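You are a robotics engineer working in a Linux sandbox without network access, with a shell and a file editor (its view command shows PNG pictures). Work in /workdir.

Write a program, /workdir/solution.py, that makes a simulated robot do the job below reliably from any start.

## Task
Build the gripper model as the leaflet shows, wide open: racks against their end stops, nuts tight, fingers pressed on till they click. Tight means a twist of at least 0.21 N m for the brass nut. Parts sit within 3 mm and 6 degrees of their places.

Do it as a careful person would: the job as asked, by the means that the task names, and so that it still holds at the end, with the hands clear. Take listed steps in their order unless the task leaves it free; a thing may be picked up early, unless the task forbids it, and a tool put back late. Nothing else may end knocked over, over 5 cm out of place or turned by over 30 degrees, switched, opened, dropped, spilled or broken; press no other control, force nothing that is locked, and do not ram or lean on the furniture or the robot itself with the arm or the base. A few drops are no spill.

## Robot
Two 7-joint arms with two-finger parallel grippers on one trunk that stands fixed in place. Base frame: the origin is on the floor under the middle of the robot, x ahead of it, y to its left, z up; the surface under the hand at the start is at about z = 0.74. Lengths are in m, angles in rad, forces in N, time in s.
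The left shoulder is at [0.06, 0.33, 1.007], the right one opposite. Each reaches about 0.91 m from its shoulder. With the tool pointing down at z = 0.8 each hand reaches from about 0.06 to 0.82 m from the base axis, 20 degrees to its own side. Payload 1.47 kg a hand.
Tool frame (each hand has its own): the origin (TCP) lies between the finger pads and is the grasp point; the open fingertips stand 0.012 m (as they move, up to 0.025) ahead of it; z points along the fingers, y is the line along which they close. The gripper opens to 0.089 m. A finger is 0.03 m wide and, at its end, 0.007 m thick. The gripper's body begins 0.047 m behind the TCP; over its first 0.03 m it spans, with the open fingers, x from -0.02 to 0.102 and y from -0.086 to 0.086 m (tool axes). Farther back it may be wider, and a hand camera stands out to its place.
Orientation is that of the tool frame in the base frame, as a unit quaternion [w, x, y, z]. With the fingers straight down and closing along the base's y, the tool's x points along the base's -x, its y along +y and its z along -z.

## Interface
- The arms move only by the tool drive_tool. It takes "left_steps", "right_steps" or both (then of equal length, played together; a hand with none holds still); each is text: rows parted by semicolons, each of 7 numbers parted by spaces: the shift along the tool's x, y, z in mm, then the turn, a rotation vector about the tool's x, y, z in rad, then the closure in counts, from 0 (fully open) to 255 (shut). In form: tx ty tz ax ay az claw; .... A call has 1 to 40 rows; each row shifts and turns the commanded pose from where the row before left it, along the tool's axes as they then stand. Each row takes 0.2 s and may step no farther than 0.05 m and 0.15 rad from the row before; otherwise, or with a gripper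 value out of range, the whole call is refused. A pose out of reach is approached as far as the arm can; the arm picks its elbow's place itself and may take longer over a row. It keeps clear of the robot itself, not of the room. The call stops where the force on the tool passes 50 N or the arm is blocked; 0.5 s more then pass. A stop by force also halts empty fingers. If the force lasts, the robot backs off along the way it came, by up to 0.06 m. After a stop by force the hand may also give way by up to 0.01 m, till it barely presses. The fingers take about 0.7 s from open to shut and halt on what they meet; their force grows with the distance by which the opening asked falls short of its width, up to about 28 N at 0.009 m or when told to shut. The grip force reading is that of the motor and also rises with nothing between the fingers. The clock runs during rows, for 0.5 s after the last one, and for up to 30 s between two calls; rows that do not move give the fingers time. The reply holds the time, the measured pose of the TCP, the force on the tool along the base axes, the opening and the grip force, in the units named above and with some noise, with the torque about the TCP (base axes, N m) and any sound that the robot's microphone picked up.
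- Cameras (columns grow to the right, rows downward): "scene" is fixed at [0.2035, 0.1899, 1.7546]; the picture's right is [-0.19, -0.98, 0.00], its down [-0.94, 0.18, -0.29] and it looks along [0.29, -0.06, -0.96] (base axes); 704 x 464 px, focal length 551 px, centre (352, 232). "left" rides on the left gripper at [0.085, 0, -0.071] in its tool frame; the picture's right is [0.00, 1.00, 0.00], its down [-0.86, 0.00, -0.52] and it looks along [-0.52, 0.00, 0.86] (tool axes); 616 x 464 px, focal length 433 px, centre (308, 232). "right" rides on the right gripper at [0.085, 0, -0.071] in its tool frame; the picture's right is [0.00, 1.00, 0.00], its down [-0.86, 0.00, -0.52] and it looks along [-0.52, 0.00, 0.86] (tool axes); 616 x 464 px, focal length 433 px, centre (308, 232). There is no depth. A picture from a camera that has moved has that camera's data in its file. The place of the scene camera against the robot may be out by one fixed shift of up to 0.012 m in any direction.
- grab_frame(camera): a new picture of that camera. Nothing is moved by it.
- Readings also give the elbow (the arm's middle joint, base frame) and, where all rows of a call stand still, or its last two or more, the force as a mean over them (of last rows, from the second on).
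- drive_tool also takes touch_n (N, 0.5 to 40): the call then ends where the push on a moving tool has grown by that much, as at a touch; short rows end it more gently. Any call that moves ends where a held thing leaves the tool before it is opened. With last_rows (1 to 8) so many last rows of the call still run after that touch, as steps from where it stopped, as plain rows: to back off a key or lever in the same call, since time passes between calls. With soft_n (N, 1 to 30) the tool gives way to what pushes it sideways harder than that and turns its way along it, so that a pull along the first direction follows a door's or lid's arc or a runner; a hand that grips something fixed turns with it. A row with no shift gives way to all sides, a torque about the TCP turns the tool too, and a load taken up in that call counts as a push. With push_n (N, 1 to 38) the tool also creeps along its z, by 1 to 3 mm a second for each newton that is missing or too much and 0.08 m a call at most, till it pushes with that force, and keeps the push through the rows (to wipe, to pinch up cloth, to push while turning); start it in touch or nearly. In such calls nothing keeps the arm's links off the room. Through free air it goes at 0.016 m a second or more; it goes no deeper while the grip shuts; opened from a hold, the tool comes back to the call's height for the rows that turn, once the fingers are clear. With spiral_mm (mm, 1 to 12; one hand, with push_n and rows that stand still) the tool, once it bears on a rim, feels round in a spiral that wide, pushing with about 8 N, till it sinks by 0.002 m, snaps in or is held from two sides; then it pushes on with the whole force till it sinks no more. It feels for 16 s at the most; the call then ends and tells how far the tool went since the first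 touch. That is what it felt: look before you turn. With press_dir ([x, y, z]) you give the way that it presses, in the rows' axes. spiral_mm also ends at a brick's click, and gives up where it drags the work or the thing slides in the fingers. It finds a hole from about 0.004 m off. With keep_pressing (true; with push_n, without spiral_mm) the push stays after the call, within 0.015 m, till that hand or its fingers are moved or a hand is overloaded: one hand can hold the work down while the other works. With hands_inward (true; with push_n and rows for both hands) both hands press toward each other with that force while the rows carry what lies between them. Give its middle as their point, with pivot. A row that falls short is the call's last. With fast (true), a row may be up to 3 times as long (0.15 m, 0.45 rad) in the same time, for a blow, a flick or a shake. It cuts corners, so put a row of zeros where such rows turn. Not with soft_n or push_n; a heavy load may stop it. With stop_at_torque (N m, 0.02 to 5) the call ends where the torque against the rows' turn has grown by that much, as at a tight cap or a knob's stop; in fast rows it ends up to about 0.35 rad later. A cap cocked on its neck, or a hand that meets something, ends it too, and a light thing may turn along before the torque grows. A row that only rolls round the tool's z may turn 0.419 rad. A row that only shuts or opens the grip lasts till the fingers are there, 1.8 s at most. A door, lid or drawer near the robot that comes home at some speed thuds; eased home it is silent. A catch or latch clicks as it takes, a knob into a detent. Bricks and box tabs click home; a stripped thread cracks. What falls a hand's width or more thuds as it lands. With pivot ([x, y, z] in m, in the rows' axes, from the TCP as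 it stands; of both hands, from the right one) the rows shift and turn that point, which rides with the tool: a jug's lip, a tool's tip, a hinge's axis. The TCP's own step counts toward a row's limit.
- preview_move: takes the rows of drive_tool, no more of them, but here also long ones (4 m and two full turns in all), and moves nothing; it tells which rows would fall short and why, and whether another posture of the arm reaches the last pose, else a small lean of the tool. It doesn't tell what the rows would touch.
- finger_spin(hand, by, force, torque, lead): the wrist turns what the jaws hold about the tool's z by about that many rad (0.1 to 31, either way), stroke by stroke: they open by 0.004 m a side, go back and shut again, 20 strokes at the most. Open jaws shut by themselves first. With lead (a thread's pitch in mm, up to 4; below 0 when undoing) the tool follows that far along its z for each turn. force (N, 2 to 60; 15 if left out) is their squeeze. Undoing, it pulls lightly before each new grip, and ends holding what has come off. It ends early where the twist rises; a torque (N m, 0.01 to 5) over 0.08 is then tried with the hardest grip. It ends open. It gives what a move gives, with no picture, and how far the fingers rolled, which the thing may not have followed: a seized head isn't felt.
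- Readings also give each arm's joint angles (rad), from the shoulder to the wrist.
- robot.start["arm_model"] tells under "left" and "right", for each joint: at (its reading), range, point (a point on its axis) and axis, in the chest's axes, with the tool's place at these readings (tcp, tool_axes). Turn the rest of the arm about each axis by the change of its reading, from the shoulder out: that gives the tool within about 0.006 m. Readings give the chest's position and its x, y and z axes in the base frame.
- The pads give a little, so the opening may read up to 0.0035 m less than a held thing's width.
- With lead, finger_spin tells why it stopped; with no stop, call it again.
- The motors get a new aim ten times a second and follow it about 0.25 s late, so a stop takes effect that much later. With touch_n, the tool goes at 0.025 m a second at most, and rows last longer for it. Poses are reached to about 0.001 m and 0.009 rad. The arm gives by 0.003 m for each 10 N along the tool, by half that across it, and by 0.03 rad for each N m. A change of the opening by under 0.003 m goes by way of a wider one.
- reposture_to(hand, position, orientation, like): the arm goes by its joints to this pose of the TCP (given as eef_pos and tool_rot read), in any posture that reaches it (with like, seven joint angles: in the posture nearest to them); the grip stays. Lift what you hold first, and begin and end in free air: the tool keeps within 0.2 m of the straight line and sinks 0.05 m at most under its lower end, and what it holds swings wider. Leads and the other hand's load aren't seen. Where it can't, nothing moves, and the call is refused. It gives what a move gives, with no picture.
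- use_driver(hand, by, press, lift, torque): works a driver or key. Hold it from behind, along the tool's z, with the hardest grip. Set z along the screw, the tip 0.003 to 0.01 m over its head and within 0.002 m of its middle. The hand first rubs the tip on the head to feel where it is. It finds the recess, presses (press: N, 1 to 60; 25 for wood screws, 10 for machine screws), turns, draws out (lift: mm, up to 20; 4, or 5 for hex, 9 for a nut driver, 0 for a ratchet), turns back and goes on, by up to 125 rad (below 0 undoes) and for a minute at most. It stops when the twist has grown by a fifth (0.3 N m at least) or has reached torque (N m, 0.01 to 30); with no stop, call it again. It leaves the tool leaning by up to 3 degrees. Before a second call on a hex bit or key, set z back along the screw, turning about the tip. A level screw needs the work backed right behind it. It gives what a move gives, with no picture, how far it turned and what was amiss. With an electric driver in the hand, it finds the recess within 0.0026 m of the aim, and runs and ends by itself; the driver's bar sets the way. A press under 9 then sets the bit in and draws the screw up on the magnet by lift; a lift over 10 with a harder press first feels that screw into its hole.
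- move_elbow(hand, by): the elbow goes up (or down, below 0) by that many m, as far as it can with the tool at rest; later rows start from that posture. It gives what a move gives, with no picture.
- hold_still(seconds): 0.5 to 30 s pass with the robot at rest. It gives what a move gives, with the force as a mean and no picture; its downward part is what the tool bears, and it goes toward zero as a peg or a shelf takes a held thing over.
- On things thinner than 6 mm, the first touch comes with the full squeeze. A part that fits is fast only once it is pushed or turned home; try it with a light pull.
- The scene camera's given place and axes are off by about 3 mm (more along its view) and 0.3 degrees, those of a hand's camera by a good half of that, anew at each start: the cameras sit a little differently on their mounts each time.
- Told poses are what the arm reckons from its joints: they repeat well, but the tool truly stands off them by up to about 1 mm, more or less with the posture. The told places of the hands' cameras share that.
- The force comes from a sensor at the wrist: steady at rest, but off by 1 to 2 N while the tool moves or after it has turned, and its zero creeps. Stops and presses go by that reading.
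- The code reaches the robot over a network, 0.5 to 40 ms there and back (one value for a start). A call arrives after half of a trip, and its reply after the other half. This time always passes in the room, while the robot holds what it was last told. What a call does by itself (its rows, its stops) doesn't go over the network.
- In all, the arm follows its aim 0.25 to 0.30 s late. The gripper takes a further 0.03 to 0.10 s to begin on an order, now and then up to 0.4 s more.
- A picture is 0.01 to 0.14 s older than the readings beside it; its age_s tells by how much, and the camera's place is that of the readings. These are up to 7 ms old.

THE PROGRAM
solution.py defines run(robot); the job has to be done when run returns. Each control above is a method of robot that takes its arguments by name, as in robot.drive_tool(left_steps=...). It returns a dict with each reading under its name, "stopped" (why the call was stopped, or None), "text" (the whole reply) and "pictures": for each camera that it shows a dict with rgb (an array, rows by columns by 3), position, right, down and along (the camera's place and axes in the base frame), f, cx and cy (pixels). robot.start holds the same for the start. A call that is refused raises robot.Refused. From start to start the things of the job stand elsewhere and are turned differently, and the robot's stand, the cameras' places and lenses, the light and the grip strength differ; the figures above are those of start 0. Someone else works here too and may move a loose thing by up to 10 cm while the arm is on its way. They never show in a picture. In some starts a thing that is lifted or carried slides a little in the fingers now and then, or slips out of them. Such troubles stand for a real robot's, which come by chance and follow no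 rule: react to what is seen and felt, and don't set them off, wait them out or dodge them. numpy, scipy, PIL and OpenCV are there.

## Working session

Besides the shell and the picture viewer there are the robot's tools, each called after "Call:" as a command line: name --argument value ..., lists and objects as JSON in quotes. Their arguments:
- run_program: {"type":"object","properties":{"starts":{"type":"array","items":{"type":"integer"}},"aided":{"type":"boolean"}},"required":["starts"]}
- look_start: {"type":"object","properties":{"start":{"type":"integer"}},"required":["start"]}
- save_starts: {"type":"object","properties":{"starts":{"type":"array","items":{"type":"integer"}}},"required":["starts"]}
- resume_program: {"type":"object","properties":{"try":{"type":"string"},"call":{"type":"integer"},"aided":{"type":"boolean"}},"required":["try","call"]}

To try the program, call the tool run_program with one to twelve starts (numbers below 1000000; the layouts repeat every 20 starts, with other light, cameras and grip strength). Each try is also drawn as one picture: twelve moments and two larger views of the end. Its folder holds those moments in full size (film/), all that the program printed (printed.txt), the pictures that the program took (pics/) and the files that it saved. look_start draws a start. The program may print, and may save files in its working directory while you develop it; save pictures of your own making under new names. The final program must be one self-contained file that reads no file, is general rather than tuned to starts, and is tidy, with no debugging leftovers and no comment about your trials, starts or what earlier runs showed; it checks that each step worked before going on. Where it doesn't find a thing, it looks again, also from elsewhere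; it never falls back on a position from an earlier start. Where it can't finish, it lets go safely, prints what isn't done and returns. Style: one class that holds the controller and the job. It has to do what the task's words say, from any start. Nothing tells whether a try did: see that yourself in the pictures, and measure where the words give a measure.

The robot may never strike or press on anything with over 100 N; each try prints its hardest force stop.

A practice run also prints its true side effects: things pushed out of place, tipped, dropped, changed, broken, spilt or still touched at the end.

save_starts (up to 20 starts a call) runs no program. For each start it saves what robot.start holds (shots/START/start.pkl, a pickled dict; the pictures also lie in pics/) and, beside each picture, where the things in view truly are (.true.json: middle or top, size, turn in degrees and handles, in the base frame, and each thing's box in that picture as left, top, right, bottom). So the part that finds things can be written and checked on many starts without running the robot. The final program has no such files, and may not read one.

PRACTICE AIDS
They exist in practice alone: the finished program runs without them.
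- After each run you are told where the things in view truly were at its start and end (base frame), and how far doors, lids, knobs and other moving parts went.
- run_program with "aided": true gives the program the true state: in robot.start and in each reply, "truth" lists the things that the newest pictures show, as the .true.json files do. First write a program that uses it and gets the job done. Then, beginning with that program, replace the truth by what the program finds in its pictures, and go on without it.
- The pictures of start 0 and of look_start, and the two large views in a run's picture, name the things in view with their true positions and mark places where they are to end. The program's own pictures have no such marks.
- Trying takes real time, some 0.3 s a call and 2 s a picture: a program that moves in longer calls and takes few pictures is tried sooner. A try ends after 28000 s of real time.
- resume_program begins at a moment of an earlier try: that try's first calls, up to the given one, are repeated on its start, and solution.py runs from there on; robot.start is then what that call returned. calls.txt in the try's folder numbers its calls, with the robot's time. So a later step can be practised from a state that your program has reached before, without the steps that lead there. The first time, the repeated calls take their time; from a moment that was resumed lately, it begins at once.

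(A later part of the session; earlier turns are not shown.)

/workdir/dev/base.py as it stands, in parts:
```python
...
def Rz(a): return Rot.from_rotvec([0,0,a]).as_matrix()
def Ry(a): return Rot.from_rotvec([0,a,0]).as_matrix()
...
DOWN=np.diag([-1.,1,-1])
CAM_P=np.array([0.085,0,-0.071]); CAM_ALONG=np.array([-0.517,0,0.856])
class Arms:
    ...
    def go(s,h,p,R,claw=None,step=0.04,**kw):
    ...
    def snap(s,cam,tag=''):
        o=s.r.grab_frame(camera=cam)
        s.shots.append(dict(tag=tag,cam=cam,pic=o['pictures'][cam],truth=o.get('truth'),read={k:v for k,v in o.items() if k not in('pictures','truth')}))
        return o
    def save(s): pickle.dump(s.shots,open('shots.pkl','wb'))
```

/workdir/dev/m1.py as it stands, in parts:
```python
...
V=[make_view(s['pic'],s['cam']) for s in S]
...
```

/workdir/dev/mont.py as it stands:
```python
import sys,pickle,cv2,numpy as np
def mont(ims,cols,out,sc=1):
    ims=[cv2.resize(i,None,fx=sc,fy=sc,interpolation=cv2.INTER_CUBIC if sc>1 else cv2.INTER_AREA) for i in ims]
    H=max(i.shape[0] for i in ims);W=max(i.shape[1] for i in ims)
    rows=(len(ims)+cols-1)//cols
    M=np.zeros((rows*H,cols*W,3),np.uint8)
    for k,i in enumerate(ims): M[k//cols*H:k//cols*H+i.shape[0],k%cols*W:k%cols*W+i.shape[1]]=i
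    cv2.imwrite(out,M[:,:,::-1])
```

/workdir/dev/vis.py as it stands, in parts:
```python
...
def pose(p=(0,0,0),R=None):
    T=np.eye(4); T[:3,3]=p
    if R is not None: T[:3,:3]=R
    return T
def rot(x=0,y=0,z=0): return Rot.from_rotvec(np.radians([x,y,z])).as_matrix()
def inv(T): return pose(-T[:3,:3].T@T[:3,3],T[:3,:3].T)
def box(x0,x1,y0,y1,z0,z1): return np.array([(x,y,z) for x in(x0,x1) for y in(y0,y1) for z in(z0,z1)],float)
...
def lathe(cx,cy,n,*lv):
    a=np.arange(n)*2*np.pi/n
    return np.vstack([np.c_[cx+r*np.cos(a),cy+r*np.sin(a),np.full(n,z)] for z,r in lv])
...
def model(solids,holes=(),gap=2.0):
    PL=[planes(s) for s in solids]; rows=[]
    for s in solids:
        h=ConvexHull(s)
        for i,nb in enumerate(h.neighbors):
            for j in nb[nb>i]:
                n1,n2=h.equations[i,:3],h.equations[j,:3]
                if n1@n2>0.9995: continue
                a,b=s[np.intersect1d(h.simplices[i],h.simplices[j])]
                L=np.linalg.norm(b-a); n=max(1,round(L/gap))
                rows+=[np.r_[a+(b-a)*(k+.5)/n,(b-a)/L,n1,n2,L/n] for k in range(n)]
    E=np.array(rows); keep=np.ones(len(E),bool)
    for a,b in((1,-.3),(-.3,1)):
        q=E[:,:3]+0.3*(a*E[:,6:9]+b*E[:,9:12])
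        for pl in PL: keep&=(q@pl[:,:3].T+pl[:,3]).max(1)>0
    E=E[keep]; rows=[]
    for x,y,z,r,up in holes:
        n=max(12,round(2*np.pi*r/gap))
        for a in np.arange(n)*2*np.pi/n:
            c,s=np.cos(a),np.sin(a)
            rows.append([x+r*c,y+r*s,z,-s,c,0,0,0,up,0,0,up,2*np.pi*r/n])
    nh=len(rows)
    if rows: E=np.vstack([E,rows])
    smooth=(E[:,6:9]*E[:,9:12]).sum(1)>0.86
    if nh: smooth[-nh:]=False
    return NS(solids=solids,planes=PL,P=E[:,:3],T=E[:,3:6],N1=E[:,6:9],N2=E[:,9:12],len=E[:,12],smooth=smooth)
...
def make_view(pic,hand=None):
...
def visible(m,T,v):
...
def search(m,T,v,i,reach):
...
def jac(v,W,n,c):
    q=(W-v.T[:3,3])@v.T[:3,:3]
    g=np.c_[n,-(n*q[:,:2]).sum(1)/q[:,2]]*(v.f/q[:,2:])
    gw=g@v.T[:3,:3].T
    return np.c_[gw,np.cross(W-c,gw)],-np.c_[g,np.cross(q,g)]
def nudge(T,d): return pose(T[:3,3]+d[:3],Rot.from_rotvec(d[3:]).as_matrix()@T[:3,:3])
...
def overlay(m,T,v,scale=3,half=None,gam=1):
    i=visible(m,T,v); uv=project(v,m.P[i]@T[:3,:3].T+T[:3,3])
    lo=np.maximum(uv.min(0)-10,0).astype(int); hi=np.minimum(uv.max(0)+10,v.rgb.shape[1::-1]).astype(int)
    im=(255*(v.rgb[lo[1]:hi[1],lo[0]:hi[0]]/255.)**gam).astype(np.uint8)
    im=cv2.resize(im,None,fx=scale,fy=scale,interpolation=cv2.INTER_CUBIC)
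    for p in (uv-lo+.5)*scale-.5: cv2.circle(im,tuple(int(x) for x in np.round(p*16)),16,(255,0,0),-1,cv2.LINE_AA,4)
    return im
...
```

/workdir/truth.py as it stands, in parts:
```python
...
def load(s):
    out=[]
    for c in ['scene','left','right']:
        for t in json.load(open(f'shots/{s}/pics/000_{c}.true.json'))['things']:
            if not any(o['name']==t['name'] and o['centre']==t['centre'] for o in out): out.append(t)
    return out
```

View /workdir/v/a.png

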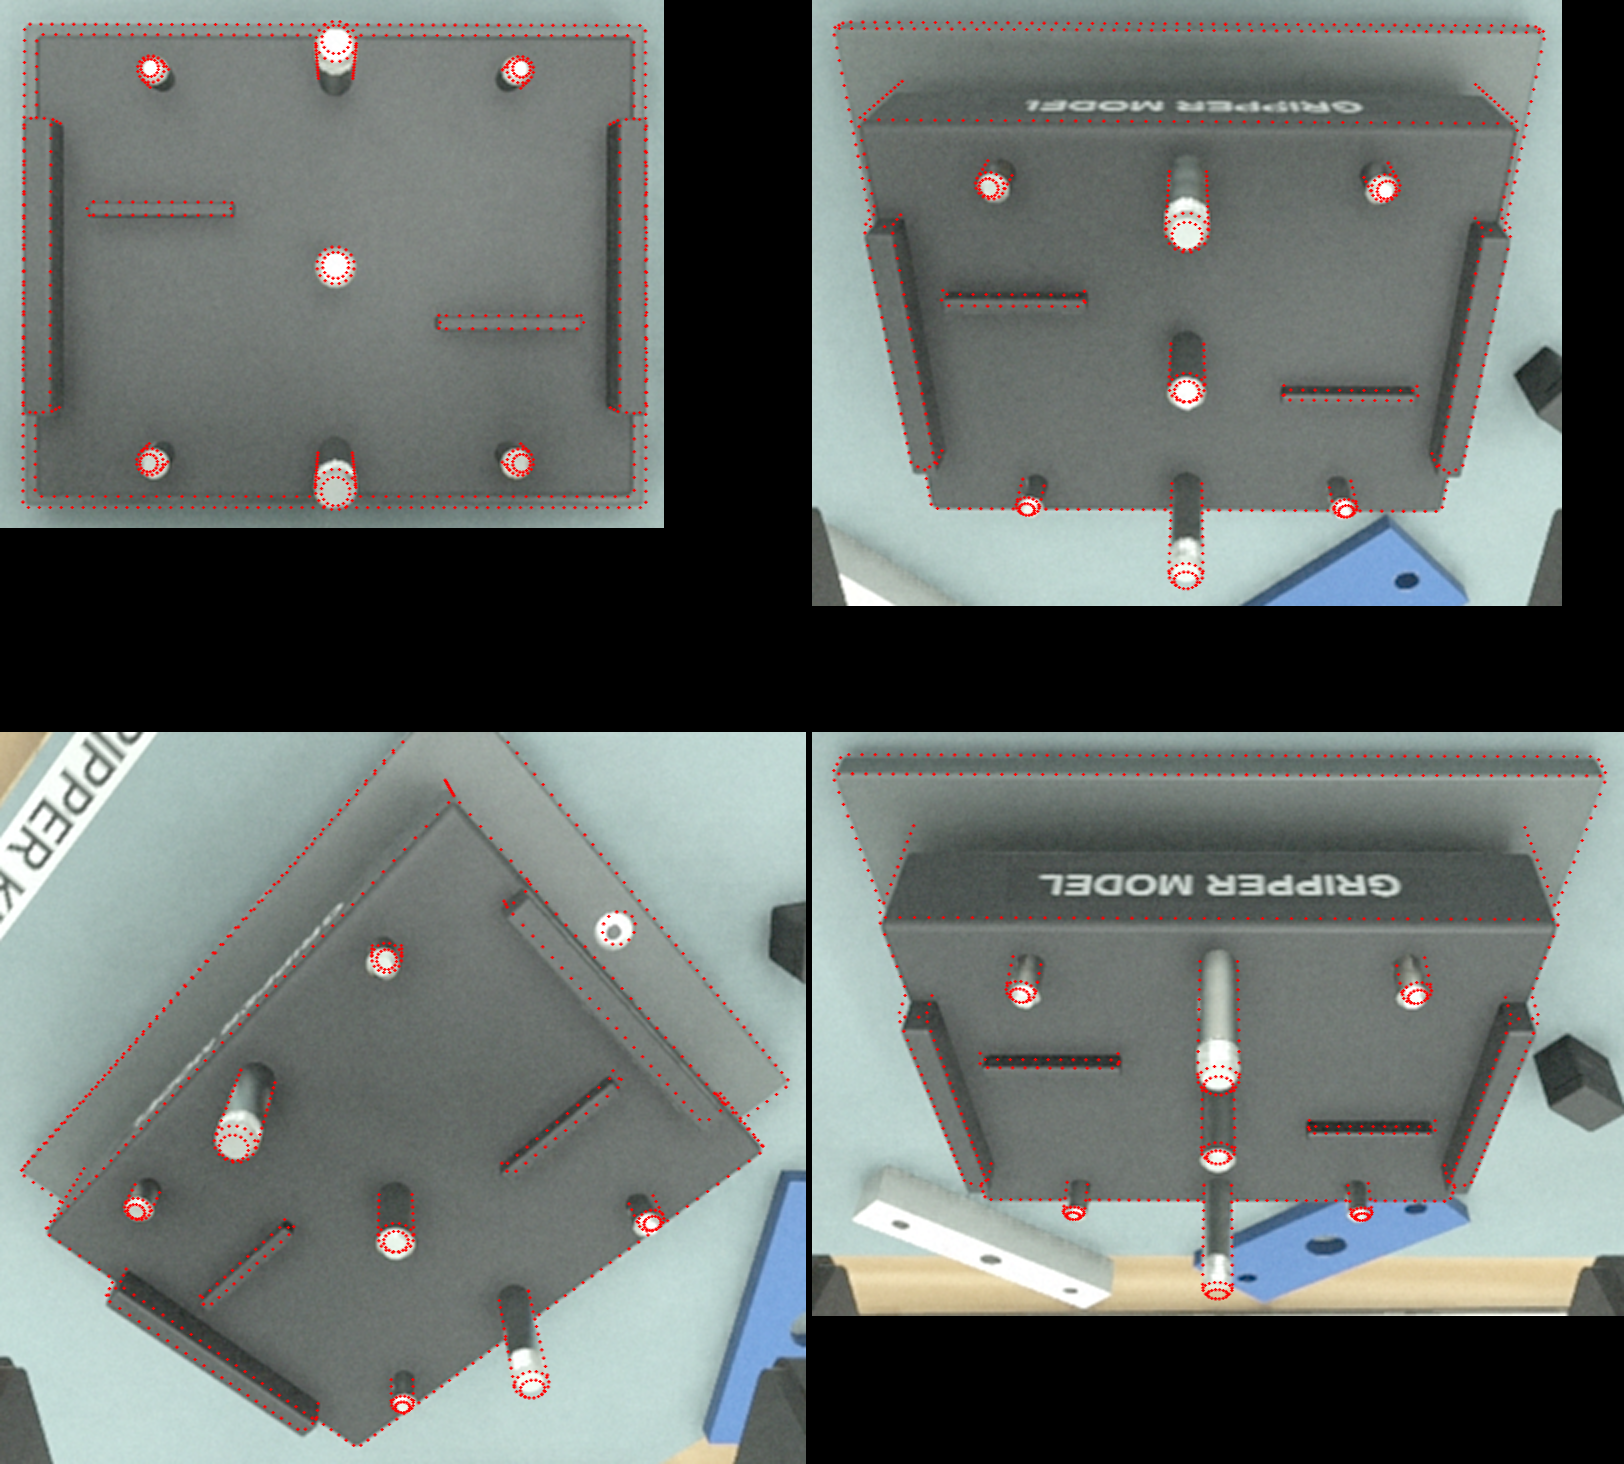

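```bash
cd /workdir/dev; cat > dims.py <<'E'
from vis import *
def optimise(build,d,groups,keys=None,rounds=4,cal=None,reaches=(5,4,3,2,2,2)):
    """groups: list of [T,views]; joint Gauss-Newton on dims + poses (+ mount per cal flag)"""
    keys=keys or list(d); d=dict(d); x=np.zeros(6)
    from scipy.spatial import cKDTree
    for reach in reaches:
        m=build(d); D=[]
        for k in keys:
            m2=build({**d,k:d[k]+0.02})
            f=lambda mm:np.c_[mm.P,0.3*(mm.N1+mm.N2)]
            dist,j=cKDTree(f(m2)).query(f(m)); dd=(m2.P[j]-m.P)/0.02; dd-=(dd*m.T).sum(1)[:,None]*m.T; dd[np.linalg.norm(dd,axis=1)>12]=0; D.append(dd)
        D=np.array(D); K=len(keys); nv=sum(len(g[1]) for g in groups); N=K+6*len(groups)+6+3*nv
        A=np.eye(N)*1e-6; b=np.zeros(N); A[:K,:K]+=np.eye(K)/1.5**2; c0=K+6*len(groups)
        pc=1/(np.array([2,2,2,.004,.004,.004])*(1 if cal else 1e-3))**2
        A[c0:c0+6,c0:c0+6]+=np.diag(pc); b[c0:c0+6]-=pc*x
        A[c0+6:,c0+6:]+=np.eye(3*nv)/0.2**2; q=0; res=[]
        for gi,(T,views) in enumerate(groups):
            s=K+6*gi; A[s+3,s+3]+=1e6; A[s+4,s+4]+=1e6; b[s+3:s+5]-=1e6*np.array([-T[1,2],T[0,2]])*(abs(T[2,2])>.9)
            for v in views:
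                if not hasattr(v,'dv'): v.dv=np.zeros(3)
                if cal: v.T=v.told@nudge(np.eye(4),x); v.T[:3,3]+=v.dv
                i=visible(m,T,v); W,n,off,w,L=search(m,T,v,i,reach); J1,J2=jac(v,W,n,T[:3,3])
                J=np.zeros((len(i),N)); J[:,s:s+6]=J1; J[:,c0:c0+6]=J2; J[:,c0+6+3*q:c0+9+3*q]=-J1[:,:3]
                b[c0+6+3*q:c0+9+3*q]-=v.dv/0.2**2
                J[:,:K]=np.einsum('kni,ni->nk',D[:,i]@T[:3,:3].T,J1[:,:3]); q+=1
                ww=w*L/(1+(off/(0.35*reach))**2)/(4*(0.35*reach)**2)
                A+=J.T@(J*ww[:,None]); b+=J.T@(ww*off); res.append(np.median(abs(off[w>.5])))
        e=np.linalg.solve(A,b); x+=e[c0:c0+6]; q=0
        for k,ek in zip(keys,e): d[k]+=float(ek)
        for gi,g in enumerate(groups):
            g[0]=nudge(g[0],e[K+6*gi:K+6*gi+6])
            for v in g[1]:
                de=e[c0+6+3*q:c0+9+3*q]; v.dv=v.dv+de; v.T[:3,3]+=de; q+=1
    sd=np.sqrt(np.diag(np.linalg.inv(A)))
    print(' '.join('%s=%.2f(%.2f)'%(k,d[k],s) for k,s in zip(keys,sd)))
    print('res',np.round(res,2),'mount',x*[1,1,1,1e3,1e3,1e3])
    for g in groups: print(g[0][:3,3],Rot.from_matrix(g[0][:3,:3]).as_euler('xyz',True))
    return d,x
E
cat > m2.py <<'E'
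from m1 import *
from dims import optimise
def housing(d):
    s=[box(-85,85,-66,66,-d['H'],-d['H']+d['pl']),box(-d['hx'],d['hx'],-d['hy'],d['hy'],-d['bh'],0),lathe(0,0,16,(0,d['ar']),(d['ah']-d['ac'],d['ar']),(d['ah'],d['at']))]
    for g in(1,-1):
        f=np.array([g,g,1])
        s+=[box(d['s0'],d['s1'],-d['sy'],d['sy'],0,d['sh'])*f,box(d['r0'],d['r1'],d['ry0'],d['ry1'],0,d['rh'])*f,
            lathe(0,g*d['Y'],16,(0,d['tr']),(d['th']-d['tc'],d['tr']),(d['th'],d['tt']))]
        s+=[lathe(a*d['X'],g*d['Y'],16,(0,d['dr']),(d['dh']-d['dc'],d['dr']),(d['dh'],d['dt'])) for a in(1,-1)]
    return model(s,[(a*d['sc'],0,-d['H']+d['pl']+d['sz'],d['sr'],1) for a in(1,-1)],3)
d.update(bh=22,th=36,sc=77.5,sz=.5,sr=4,ah=23,dh=13,sh=9)
if __name__=='__main__':
  g=[[pose((474.4,0,795),rot(z=-90)),[V[i] for i in(0,1,2,3,9,10)]]]
  d,x=optimise(housing,d,g,cal=True,reaches=(6,6,5,4,3,3,2,2,2,2))
  m=housing(d)
  mont([overlay(m,g[0][0],V[i],2,gam=.6) for i in (2,10)],2,'../v/a.png')
E
time python3 m2.py
```

```text
H=46.25(0.10) pl=10.62(0.10) hx=69.70(0.03) hy=53.76(0.02) ar=3.85(0.11) ah=21.42(0.10) ac=0.06(1.50) at=4.21(0.04) s0=63.58(0.03) s1=70.19(0.03) sy=32.91(0.06) sh=8.87(0.07) r0=23.44(0.14) r1=56.51(0.19) ry0=-14.37(0.04) ry1=-12.18(0.04) rh=0.62(0.07) Y=43.60(0.03) tr=4.12(0.03) tc=2.25(0.25) tt=3.24(0.04) X=40.16(0.03) dr=2.75(0.08) dh=10.40(0.07) dc=0.17(1.50) dt=3.21(0.02) bh=24.99(0.09) th=32.83(0.08) sc=77.05(1.50) sz=-0.15(1.50) sr=3.92(1.50)
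res [0.34 0.36 0.51 0.42 0.42 0.33] mount [ 0.21 -1.19  1.5   2.21  0.96 -4.98]
[474.4    0.27 796.12] [ -0.15   0.   -89.88]
real	0m17.137s
user	0m17.884s
sys	0m0.475s
```

View /workdir/v/a.png

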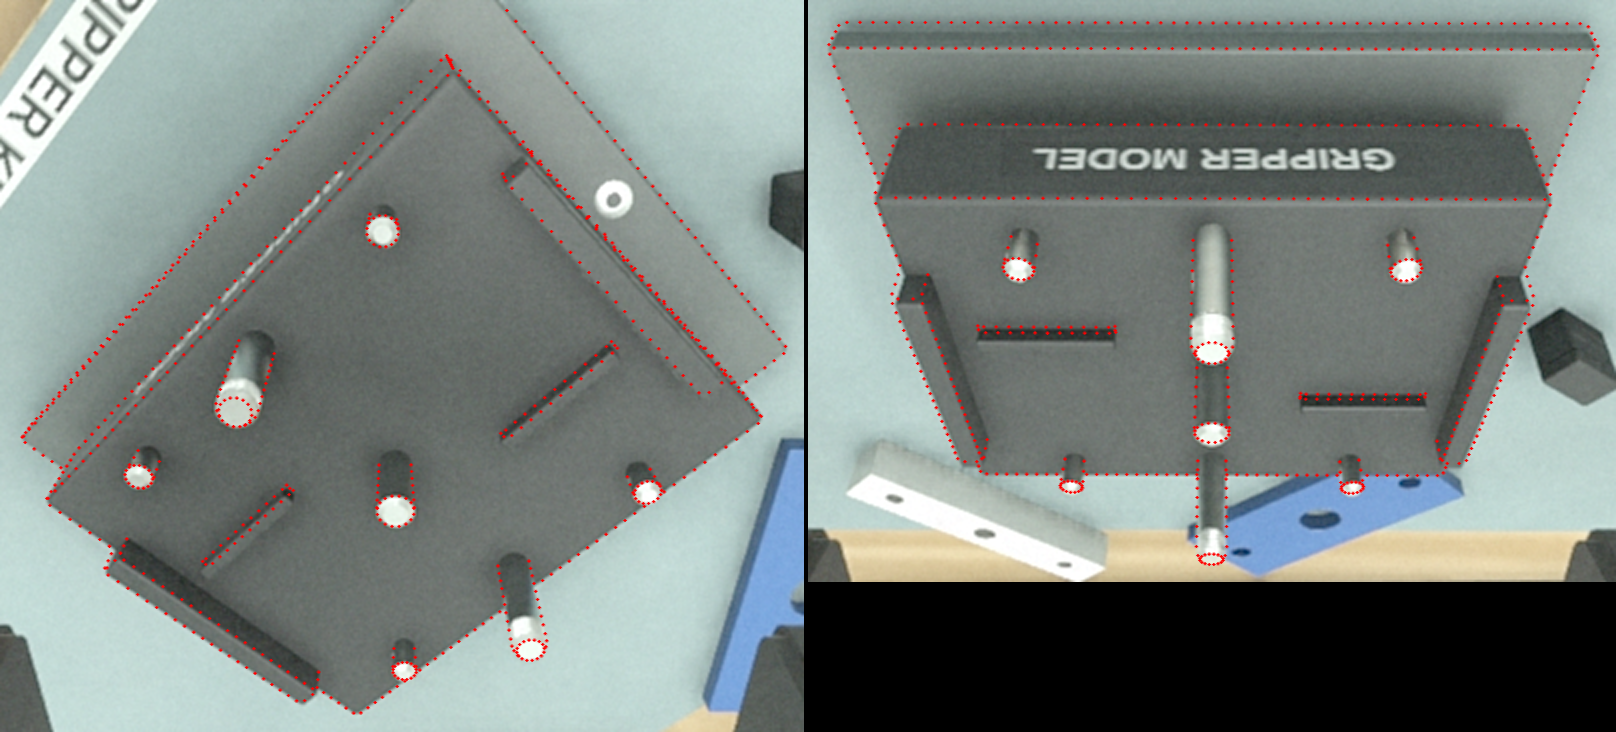

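```bash
cd /workdir; cat dev/base.py > solution.py; cat >> solution.py <<'E'
def run(robot):
    a=Arms(robot)
    np.set_printoptions(precision=4,suppress=True,linewidth=200)
    def show(t,h='left'):
        o=a.last; print(t,o['time_s'],o[h+'_eef_pos'],o[h+'_tool_rot'],o[h+'_width'],o[h+'_grasp_force'],o[h+'_wrist_force'],o['stopped'],{k:v for k,v in o.items() if not k.startswith(('left_','right_','chest','text','pic','truth','time','stopped'))})
    def d(s,h='left',**k):
        a.last=robot.drive_tool(**{h+'_steps':s},**k); show(s[:40],h)
    a.go('right',[0.35,-0.3,1.05],DOWN)
    a.go('left',[0.42,0.17,0.9],DOWN); show('a')
    a.last=robot.hold_still(seconds=1); show('hold')
    for i in range(2): d('0 0 0 0 0 0 0')
    for s in ('0.5 0 0 0 0 0 0','0.5 0 0 0 0 0 0','0 0.3 0 0 0 0 0','0 -0.3 0 0 0 0 0','0 0 0 0 0 0.005 0','0 0 0 0 0 -0.005 0','10 0 0 0 0 0 0','-10 0 0 0 0 0 0'): d(s)
    for c in (30,60,100,140,170,200,230,255,0): d('0 0 0 0 0 0 %d'%c)
    for c in (255,170,0):
        a.go('left',[0.42,0.17,0.79],DOWN,claw=c)
        d(';'.join(['0 0 5 0 0 0 %d'%c]*7),touch_n=3); print(a.last['text'][-300:] if c==0 else '')
        a.last=robot.hold_still(seconds=1); show('hold')
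    a.go('left',[0.42,0.17,0.79],DOWN,claw=255)
    d(';'.join(['0 0 5 0 0 0 255']*7),touch_n=3)
    d(';'.join(['0 0 0 0 0 0 255']*10),push_n=10)
    d(';'.join(['0 0 0 0 0 0 255']*3))
    d(';'.join(['0 0 0 0 0 0 255']*3))
    d('0 0 -1 0 0 0 255')
    a.go('left',[0.42,0.17,0.95],DOWN,claw=0)
    a.go('left',[0.42,0.1,1.0],DOWN)
    # right camera looks along +y at the left gripper
    R=Rz(np.radians(90))@Ry(np.radians(-59))@DOWN
    a.go('right',[0.40,-0.25,1.05],Rz(np.radians(45))@Ry(np.radians(-30))@DOWN)
    a.go('right',np.array([0.40,-0.25,1.08])-R@CAM_P,R)
    for yaw,c in ((0,0),(90,0),(90,190),(180,190)):
        a.go('left',[0.42,0.1,1.0],Rz(np.radians(yaw))@DOWN,claw=c); a.last=robot.hold_still(seconds=1); show('g')
        a.snap('right','grip'); a.shots[-1]['read']=dict(a.last)
    a.go('right',[0.40,-0.3,1.05],DOWN)
    a.go('left',[0.45,0.1,1.0],Rz(np.radians(90))@DOWN,claw=0)
    def view(h,c,yaw,pitch,dd,tag):
        R=Rz(np.radians(yaw))@Ry(np.radians(pitch))@DOWN
        p=np.array(c)-dd*R@CAM_ALONG-R@CAM_P
        a.go(h,p,R); a.last=robot.hold_still(seconds=.5); a.snap(h,tag)
    for yaw,pitch,dd in ((180,31,.2),(180,-10,.2),(135,-25,.21),(90,-30,.22),(90,31,.2),(45,-25,.21),(0,-35,.23),(0,31,.2)):
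        view('left',[0.475,0,0.805],yaw,pitch,dd,'housing')
    a.save()
E
```

```text
(no output)
```

Call:
run_program --starts '[14]'

```text
start 14: the program ran to its end; ended at 95 s after 79 calls; force stops 0; side effects: none; picture: runs/005_start14/film.png
truly, at the start (base frame, m): gripper housing middle [0.475, 0.0, 0.791], turned -90.0 degrees; thrust ring middle [0.366, 0.097, 0.756], turned 69.0 degrees; pinion middle [0.442, -0.187, 0.76], turned -42.0 degrees; cover plate middle [0.624, 0.045, 0.756], turned -137.0 degrees; guide bar middle [0.504, 0.347, 0.748], turned 15.0 degrees; gear rack middle [0.598, 0.249, 0.77], turned 54.0 degrees; finger pad middle [0.514, 0.113, 0.763], turned -36.0 degrees; guide bar middle [0.621, -0.092, 0.76], turned 46.0 degrees; gear rack middle [0.538, -0.21, 0.77], turned 87.0 degrees; finger pad middle [0.323, -0.039, 0.747], turned -19.0 degrees; brass nut middle [0.363, 0.264, 0.759], turned 11.0 degrees; gripper finger middle [0.465, 0.262, 0.777], turned -162.0 degrees; brass nut middle [0.326, -0.326, 0.747], turned 87.0 degrees; gripper finger middle [0.464, -0.356, 0.765], turned -115.0 degrees; gripper kit board middle [0.5, 0.0, 0.746], turned -90.0 degrees; yellow plug middle [0.577, 0.377, 0.746], turned -11.0 degrees
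truly, at the end (base frame, m): gripper housing middle [0.475, 0.0, 0.791], turned -90.0 degrees; thrust ring middle [0.366, 0.097, 0.756], turned 69.0 degrees; pinion middle [0.442, -0.187, 0.76], turned -42.0 degrees; cover plate middle [0.624, 0.045, 0.756], turned -137.0 degrees; guide bar middle [0.504, 0.347, 0.748], turned 15.0 degrees; gear rack middle [0.598, 0.249, 0.77], turned 54.0 degrees; finger pad middle [0.514, 0.113, 0.763], turned -36.0 degrees; guide bar middle [0.621, -0.092, 0.76], turned 46.0 degrees; gear rack middle [0.538, -0.21, 0.77], turned 87.0 degrees; finger pad middle [0.323, -0.039, 0.747], turned -19.0 degrees; brass nut middle [0.363, 0.264, 0.759], turned 11.0 degrees; gripper finger middle [0.465, 0.262, 0.777], turned -162.0 degrees; brass nut middle [0.326, -0.326, 0.747], turned 87.0 degrees; gripper finger middle [0.464, -0.356, 0.765], turned -115.0 degrees; gripper kit board middle [0.5, 0.0, 0.746], turned -90.0 degrees; gripper leaflet middle [0.822, 0.024, 0.873], turned -88.0 degrees
 1.0, 0.001] 0.0 22.1 [-4.2, 2.2, 10.3] None {"left joints allow a turn about the tool's z of": [0.349, -6.283]}
0 0 0 0 0 0 255;0 0 0 0 0 0 255;0 0 0 0  40.6 [0.4198, 0.17, 0.7763] [0.0, 0.001, 1.0, 0.001] 0.0 21.6 [-3.9, 2.2, 10.3] None {"left joints allow a turn about the tool's z of": [0.349, -6.283]}
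0 0 0 0 0 0 255;0 0 0 0 0 0 255;0 0 0 0  41.8 [0.4198, 0.17, 0.7763] [0.0, 0.001, 1.0, 0.001] 0.0 21.7 [-4.0, 1.9, 10.3] None {"left joints allow a turn about the tool's z of": [0.349, -6.283]}
0 0 -1 0 0 0 255 42.5 [0.4198, 0.1701, 0.7763] [0.0, 0.001, 1.0, 0.001] 0.0 21.8 [-3.1, 1.7, 7.8] None {"left joints allow a turn about the tool's z of": [0.349, -6.283]}
left go [0.42 0.17 0.95] err [-0.2  0.5 -3.2] [ 0.002 -0.002  0.002] t 44.1
left go [0.42 0.1  1.  ] err [ 0.7 -0.3  0.4] [0.002 0.    0.002] t 46.1
right go [ 0.4  -0.25  1.05] err [ 0.   0.7 -0.6] [-0.004  0.001  0.003] t 48.0
right go [ 0.4    -0.1454  1.1163] err [ -0.3 -44.3 -27.7] [0.245 0.214 0.256] t 49.6
left go [0.42 0.1  1.  ] err [-0.2 -0.6  0.3] [-0.006  0.002 -0.006] t 50.4
g 51.9 [0.4199, 0.0995, 1.0004] [-0.001, -0.003, 1.0, 0.003] 0.0888 0.1 [-0.3, 0.1, -0.1] None {}
left go [0.42 0.1  1.  ] err [-0.7 -0.1  0.3] [-0.001  0.004  0.003] t 55.0
g 56.5 [0.4195, 0.0999, 1.0003] [-0.002, -0.706, 0.708, -0.001] 0.0888 0.2 [-0.5, -0.1, -0.4] None {}
left go [0.42 0.1  1.  ] err [-0.4 -0.9 -0.8] [-0.001  0.001 -0.006] t 58.1
g 59.6 [0.4196, 0.0992, 0.9993] [0.002, 0.709, -0.705, 0.001] 0.0224 0.1 [0.0, 0.1, -0.2] None {}
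left go [0.42 0.1  1.  ] err [ 0.1 -0.1  0.5] [0.004 0.004 0.006] t 62.5
g 64.1 [0.4198, 0.1004, 1.0007] [-0.002, 1.0, -0.003, 0.002] 0.0224 0.0 [-0.3, -0.3, -0.5] None {}
right go [ 0.4  -0.3   1.05] err [-0.1 -0.2  0.3] [ 0.    -0.002  0.004] t 66.8
left go [0.45 0.1  1.  ] err [-0.1 -0.3 -0.5] [-0.001 -0.001  0.001] t 69.8
left go [0.4392 0.     0.9004] err [0.6 0.2 0.5] [0.002 0.002 0.001] t 72.9
left go [ 0.5105 -0.      0.9005] err [-1.4  0.  -0.9] [-0.008 -0.002  0.003] t 75.6
left go [ 0.5226 -0.0476  0.8936] err [-0.   0.2 -0.2] [-0.003 -0.001 -0.005] t 78.7
left go [ 0.475  -0.0835  0.8922] err [0.2 0.8 0.1] [ 0.005 -0.001  0.002] t 81.5
left go [0.475  0.0358 0.9004] err [ 0.7 -0.2 -0.1] [-0.004  0.003  0.003] t 84.7
left go [ 0.4274 -0.0476  0.8936] err [-0.3  0.3  0.2] [-0.005 -0.002 -0.002] t 88.1
left go [0.375  0.     0.8887] err [ 0.5  1.  -0.5] [ 0.004 -0.     0.005] t 90.9
left go [0.5108 0.     0.9004] err [-1.   0.1 -0.4] [ 0.001 -0.003  0.004] t 94.3
```

```bash
cd /workdir; head -42 runs/005_start14/printed.txt | sed 's/{"left joints.*//' | cut -c1-190; python3 -c "
import sys;sys.path.insert(0,'dev')
from mont import *
S=pickle.load(open('runs/005_start14/shots.pkl','rb'))
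g=lambda im:(255*(im/255.)**0.7).astype(np.uint8)
mont([g(S[i]['pic']['rgb'][::-1,::-1]) for i in (0,1,2,3)],2,'v/a.png',1)
"
```

```text
right go [ 0.35 -0.3   1.05] err [ 0.  -0.1  0.1] [ 0.    -0.002  0.   ] t 1.4
left go [0.42 0.17 0.9 ] err [0.2 0.  0.2] [-0.002  0.002  0.   ] t 2.5
a 2.5 [0.4202, 0.17, 0.9002] [-0.001, 0.0, 1.0, 0.001] 0.0888 0.0 [0.1, -0.2, -0.2] None 
hold 4.0 [0.4201, 0.1701, 0.9001] [0.0, 0.0, 1.0, 0.0] 0.0888 0.1 [0.2, 0.0, 0.0] None {}
0 0 0 0 0 0 0 4.8 [0.4201, 0.1701, 0.9001] [0.0, 0.0, 1.0, 0.0] 0.0888 0.2 [0.1, 0.0, 0.0] None 
0 0 0 0 0 0 0 5.6 [0.4201, 0.1701, 0.9001] [0.0, 0.0, 1.0, 0.0] 0.0888 0.0 [0.0, 0.1, -0.3] None 
0.5 0 0 0 0 0 0 6.3 [0.4201, 0.1701, 0.9001] [0.0, 0.0, 1.0, 0.0] 0.0888 0.1 [0.0, 0.1, -0.3] None 
0.5 0 0 0 0 0 0 7.1 [0.419, 0.1698, 0.9003] [0.0, 0.0, 1.0, 0.0] 0.0888 0.0 [0.0, 0.0, 0.0] None 
0 0.3 0 0 0 0 0 7.8 [0.4191, 0.1699, 0.9003] [0.0, 0.0, 1.0, 0.0] 0.0888 0.1 [0.0, -0.1, 0.0] None 
0 -0.3 0 0 0 0 0 8.6 [0.4191, 0.1699, 0.9003] [0.0, 0.0, 1.0, 0.0] 0.0888 0.1 [0.0, -0.2, 0.1] None 
0 0 0 0 0 0.005 0 9.4 [0.4191, 0.1699, 0.9003] [0.0, 0.0, 1.0, 0.0] 0.0888 0.1 [0.1, 0.1, 0.0] None 
0 0 0 0 0 -0.005 0 10.1 [0.4191, 0.1699, 0.9003] [0.0, 0.0, 1.0, 0.0] 0.0888 0.0 [0.3, -0.1, -0.2] None 
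10 0 0 0 0 0 0 10.9 [0.409, 0.1702, 0.8999] [0.0, 0.0, 1.0, 0.0] 0.0888 0.1 [-0.1, 0.1, -0.7] None 
-10 0 0 0 0 0 0 11.7 [0.4193, 0.1703, 0.9] [0.0, 0.0, 1.0, 0.0] 0.0888 0.1 [0.0, 0.0, -0.2] None 
0 0 0 0 0 0 30 12.6 [0.4193, 0.1703, 0.9] [0.0, 0.0, 1.0, 0.0] 0.0788 0.0 [0.1, 0.0, -0.1] None 
0 0 0 0 0 0 60 13.6 [0.4193, 0.1703, 0.9] [0.0, 0.0, 1.0, 0.0] 0.068 0.1 [0.0, 0.0, 0.1] None 
0 0 0 0 0 0 100 14.6 [0.4193, 0.1703, 0.9] [0.0, 0.0, 1.0, 0.0] 0.054 0.1 [-0.1, 0.1, -0.2] None 
0 0 0 0 0 0 140 15.5 [0.4193, 0.1703, 0.9] [0.0, 0.0, 1.0, 0.0] 0.04 0.1 [0.1, 0.1, 0.0] None 
0 0 0 0 0 0 170 16.5 [0.4193, 0.1703, 0.9] [0.0, 0.0, 1.0, 0.0] 0.03 0.0 [0.0, 0.0, 0.0] None 
0 0 0 0 0 0 200 17.4 [0.4193, 0.1703, 0.9] [0.0, 0.0, 1.0, 0.0] 0.0188 0.1 [-0.1, 0.1, -0.2] None 
0 0 0 0 0 0 230 18.6 [0.4193, 0.1703, 0.9] [0.0, 0.0, 1.0, 0.0] 0.008 0.1 [0.0, 0.2, -0.2] None 
0 0 0 0 0 0 255 19.6 [0.4193, 0.1703, 0.9] [0.0, 0.0, 1.0, 0.0] 0.0 22.1 [0.0, -0.1, 0.1] None 
0 0 0 0 0 0 0 20.9 [0.4193, 0.1703, 0.9] [0.0, 0.0, 1.0, 0.0] 0.0888 0.0 [0.1, -0.1, -0.2] None 
left go [0.42 0.17 0.79] err [ 0.1  0.1 -0.8] [-0.002  0.004 -0.002] t 22.1
0 0 5 0 0 0 255;0 0 5 0 0 0 255;0 0 5 0  23.6 [0.4196, 0.1702, 0.7763] [-0.001, -0.001, 1.0, 0.001] 0.0 22.7 [0.4, 0.2, 0.0] stopped in row 5 (left hand): the force on the tool changed by as

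hold 25.1 [0.4197, 0.17, 0.7762] [0.0, -0.001, 1.0, 0.0] 0.0 23.1 [0.3, 0.0, 0.1] None {}
left go [0.42 0.17 0.79] err [-0.2 -0.7 -0.1] [ 0.     0.    -0.002] t 26.4
0 0 5 0 0 0 170;0 0 5 0 0 0 170;0 0 5 0  27.8 [0.4194, 0.1697, 0.7769] [-0.001, -0.001, 1.0, 0.0] 0.03 0.1 [0.0, 0.6, 0.8] stopped in row 5 (left hand): the force on the tool changed by as m

hold 29.3 [0.4196, 0.1695, 0.7769] [0.0, -0.001, 1.0, 0.0] 0.03 0.0 [0.0, 0.2, 0.3] None {}
left go [0.42 0.17 0.79] err [0.4 0.6 0.3] [ 0.002 -0.002  0.   ] t 30.6
0 0 5 0 0 0 0;0 0 5 0 0 0 0;0 0 5 0 0 0  32.6 [0.4205, 0.1701, 0.7645] [0.001, 0.0, 1.0, 0.0] 0.0888 0.0 [0.2, 0.0, 0.5] stopped in row 7 (left hand): the force on the tool changed by as muc
out the tool's z of: [0.349, -6.283]
chest position: [0.0001, -0.0, 1.0071]
chest axes: [[1.0, 0.0, 0.0], [0.0, 1.0, 0.0], [0.0, 0.0, 1.0]]
stopped in row 7 (left hand): the force on the tool changed by as much as was asked; the commanded pose now lies on the row's line, as far along as the tool got
hold 34.1 [0.4204, 0.1701, 0.7645] [0.001, 0.001, 1.0, 0.0] 0.0888 0.1 [0.0, -0.2, 0.6] None {}
left go [0.42 0.17 0.79] err [-0.2 -0.3 -1. ] [-0.002  0.     0.002] t 35.4
0 0 5 0 0 0 255;0 0 5 0 0 0 255;0 0 5 0  36.9 [0.4196, 0.1701, 0.7764] [0.0, 0.001, 1.0, 0.001] 0.0 21.6 [0.0, 0.1, 0.3] stopped in row 5 (left hand): the force on the tool changed by as muc
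0 0 0 0 0 0 255;0 0 0 0 0 0 255;0 0 0 0  39.4 [0.4198, 0.1701, 0.7763] [0.0, 0.001, 1.0, 0.001] 0.0 22.1 [-4.2, 2.2, 10.3] None 
0 0 0 0 0 0 255;0 0 0 0 0 0 255;0 0 0 0  40.6 [0.4198, 0.17, 0.7763] [0.0, 0.001, 1.0, 0.001] 0.0 21.6 [-3.9, 2.2, 10.3] None 
```

View /workdir/v/a.png

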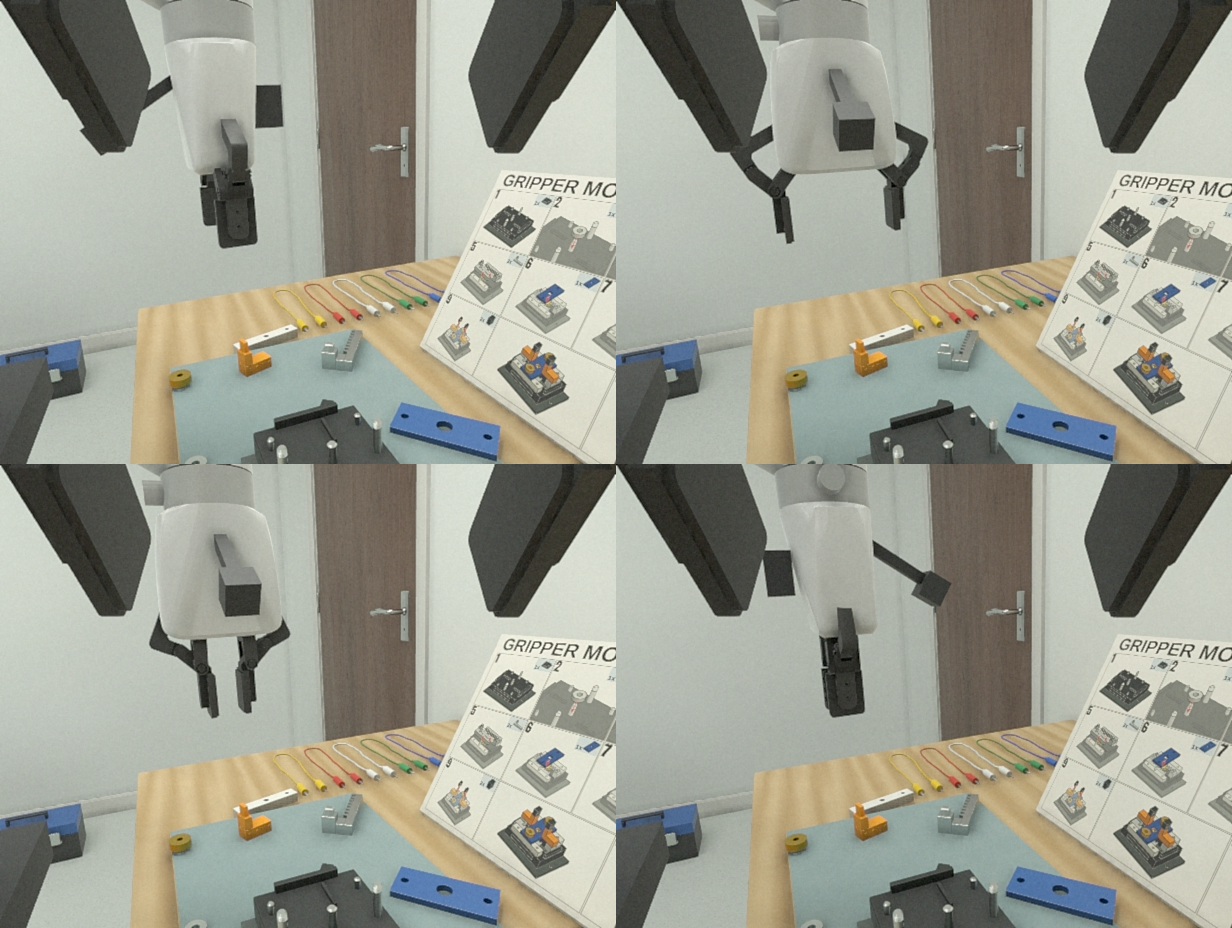

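```bash
cd /workdir/dev; python3 - <<'E'
s=open('vis.py').read()
s=s.replace("""    for a,b in((1,-.3),(-.3,1)):
        q=E[:,:3]+0.3*(a*E[:,6:9]+b*E[:,9:12])
        for pl in PL: keep&=(q@pl[:,:3].T+pl[:,3]).max(1)>0
""","""    occ=[]
    for a,b in((1,-.5),(-.5,1),(1,1)):
        q=E[:,:3]+0.2*(a*E[:,6:9]+b*E[:,9:12])
        occ.append(np.any([(q@pl[:,:3].T+pl[:,3]).max(1)<0 for pl in PL],axis=0))
    keep=~(occ[0]|occ[1])|(occ[2]&(occ[0]!=occ[1]))
""")
open('vis.py','w').write(s)
E
cat > m3.py <<'E'
from vis import *
from mont import mont
from dims import optimise
np.set_printoptions(precision=2,suppress=True,linewidth=160)
V=[make_view(s['pic'],s['cam']) for s in pickle.load(open('../runs/004_start14/shots.pkl','rb'))]
V2=[make_view(s['pic'],s['cam']) for s in pickle.load(open('../runs/005_start14/shots.pkl','rb'))][4:]
def housing(d):
    s=[box(-85,85,-66,66,-d['H'],-d['H']+8),box(-d['hx'],d['hx'],-d['hy'],d['hy'],-d['bh'],0),lathe(0,0,16,(0,4),(d['ah']-2,4),(d['ah'],2.8))]
    for g in(1,-1):
        f=np.array([g,g,1])
        s+=[box(d['s0'],d['s1'],-d['sy'],d['sy'],0,d['sh'])*f,box(d['r0'],d['r1'],d['ry0'],d['ry1'],0,d['rh'])*f,
            lathe(0,g*d['Y'],16,(0,4),(d['th']-2,4),(d['th'],2.8))]
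        s+=[lathe(a*d['X'],g*d['Y'],16,(0,3),(d['dh']-2,3),(d['dh'],2)) for a in(1,-1)]
    return model(s,[(a*d['sc'],0,-d['H']+8+d['sz'],4.2,1) for a in(1,-1)],3)
d=dict(H=44,hx=70,hy=54,bh=24,ah=23,s0=63.6,s1=70,sy=33,sh=9,r0=23.5,r1=56.5,ry0=-14.3,ry1=-11.3,rh=4,Y=43.6,th=34,X=40,dh=12,sc=77,sz=1)
g=[[pose((474.4,0,796),rot(z=-90)),[V[i] for i in(0,1,2,3,9,10)]+V2]]
d,x=optimise(housing,d,g,cal=True,reaches=(5,4,3,3,2,2,2,2))
m=housing(d)
mont([overlay(m,g[0][0],v,2,gam=.6) for v in (V2[3],V2[6])],2,'../v/a.png')
for v in V[:33]: v.T=v.told@nudge(np.eye(4),x)
pickle.dump(x,open('x14.pkl','wb'))
E
time python3 m3.py
```

```text
H=43.88(0.03) hx=69.60(0.02) hy=53.64(0.01) bh=25.33(0.05) ah=20.22(0.12) s0=63.34(0.02) s1=69.61(0.02) sy=32.69(0.03) sh=9.00(0.04) r0=23.20(0.07) r1=56.31(0.10) ry0=-14.39(0.03) ry1=-12.13(0.02) rh=0.80(0.04) Y=43.59(0.02) th=32.83(0.05) X=40.23(0.02) dh=11.40(0.07) sc=76.39(0.08) sz=0.49(0.15)
res [0.36 0.42 0.67 0.66 0.61 0.47 0.31 0.5  0.82 1.17 0.29 0.62 0.68 0.26] mount [ 0.28 -1.18  1.69  1.75  0.9  -1.05]
[474.49   0.36 796.65] [  0.01   0.1  -90.08]
real	0m8.865s
user	0m9.672s
sys	0m0.589s
```

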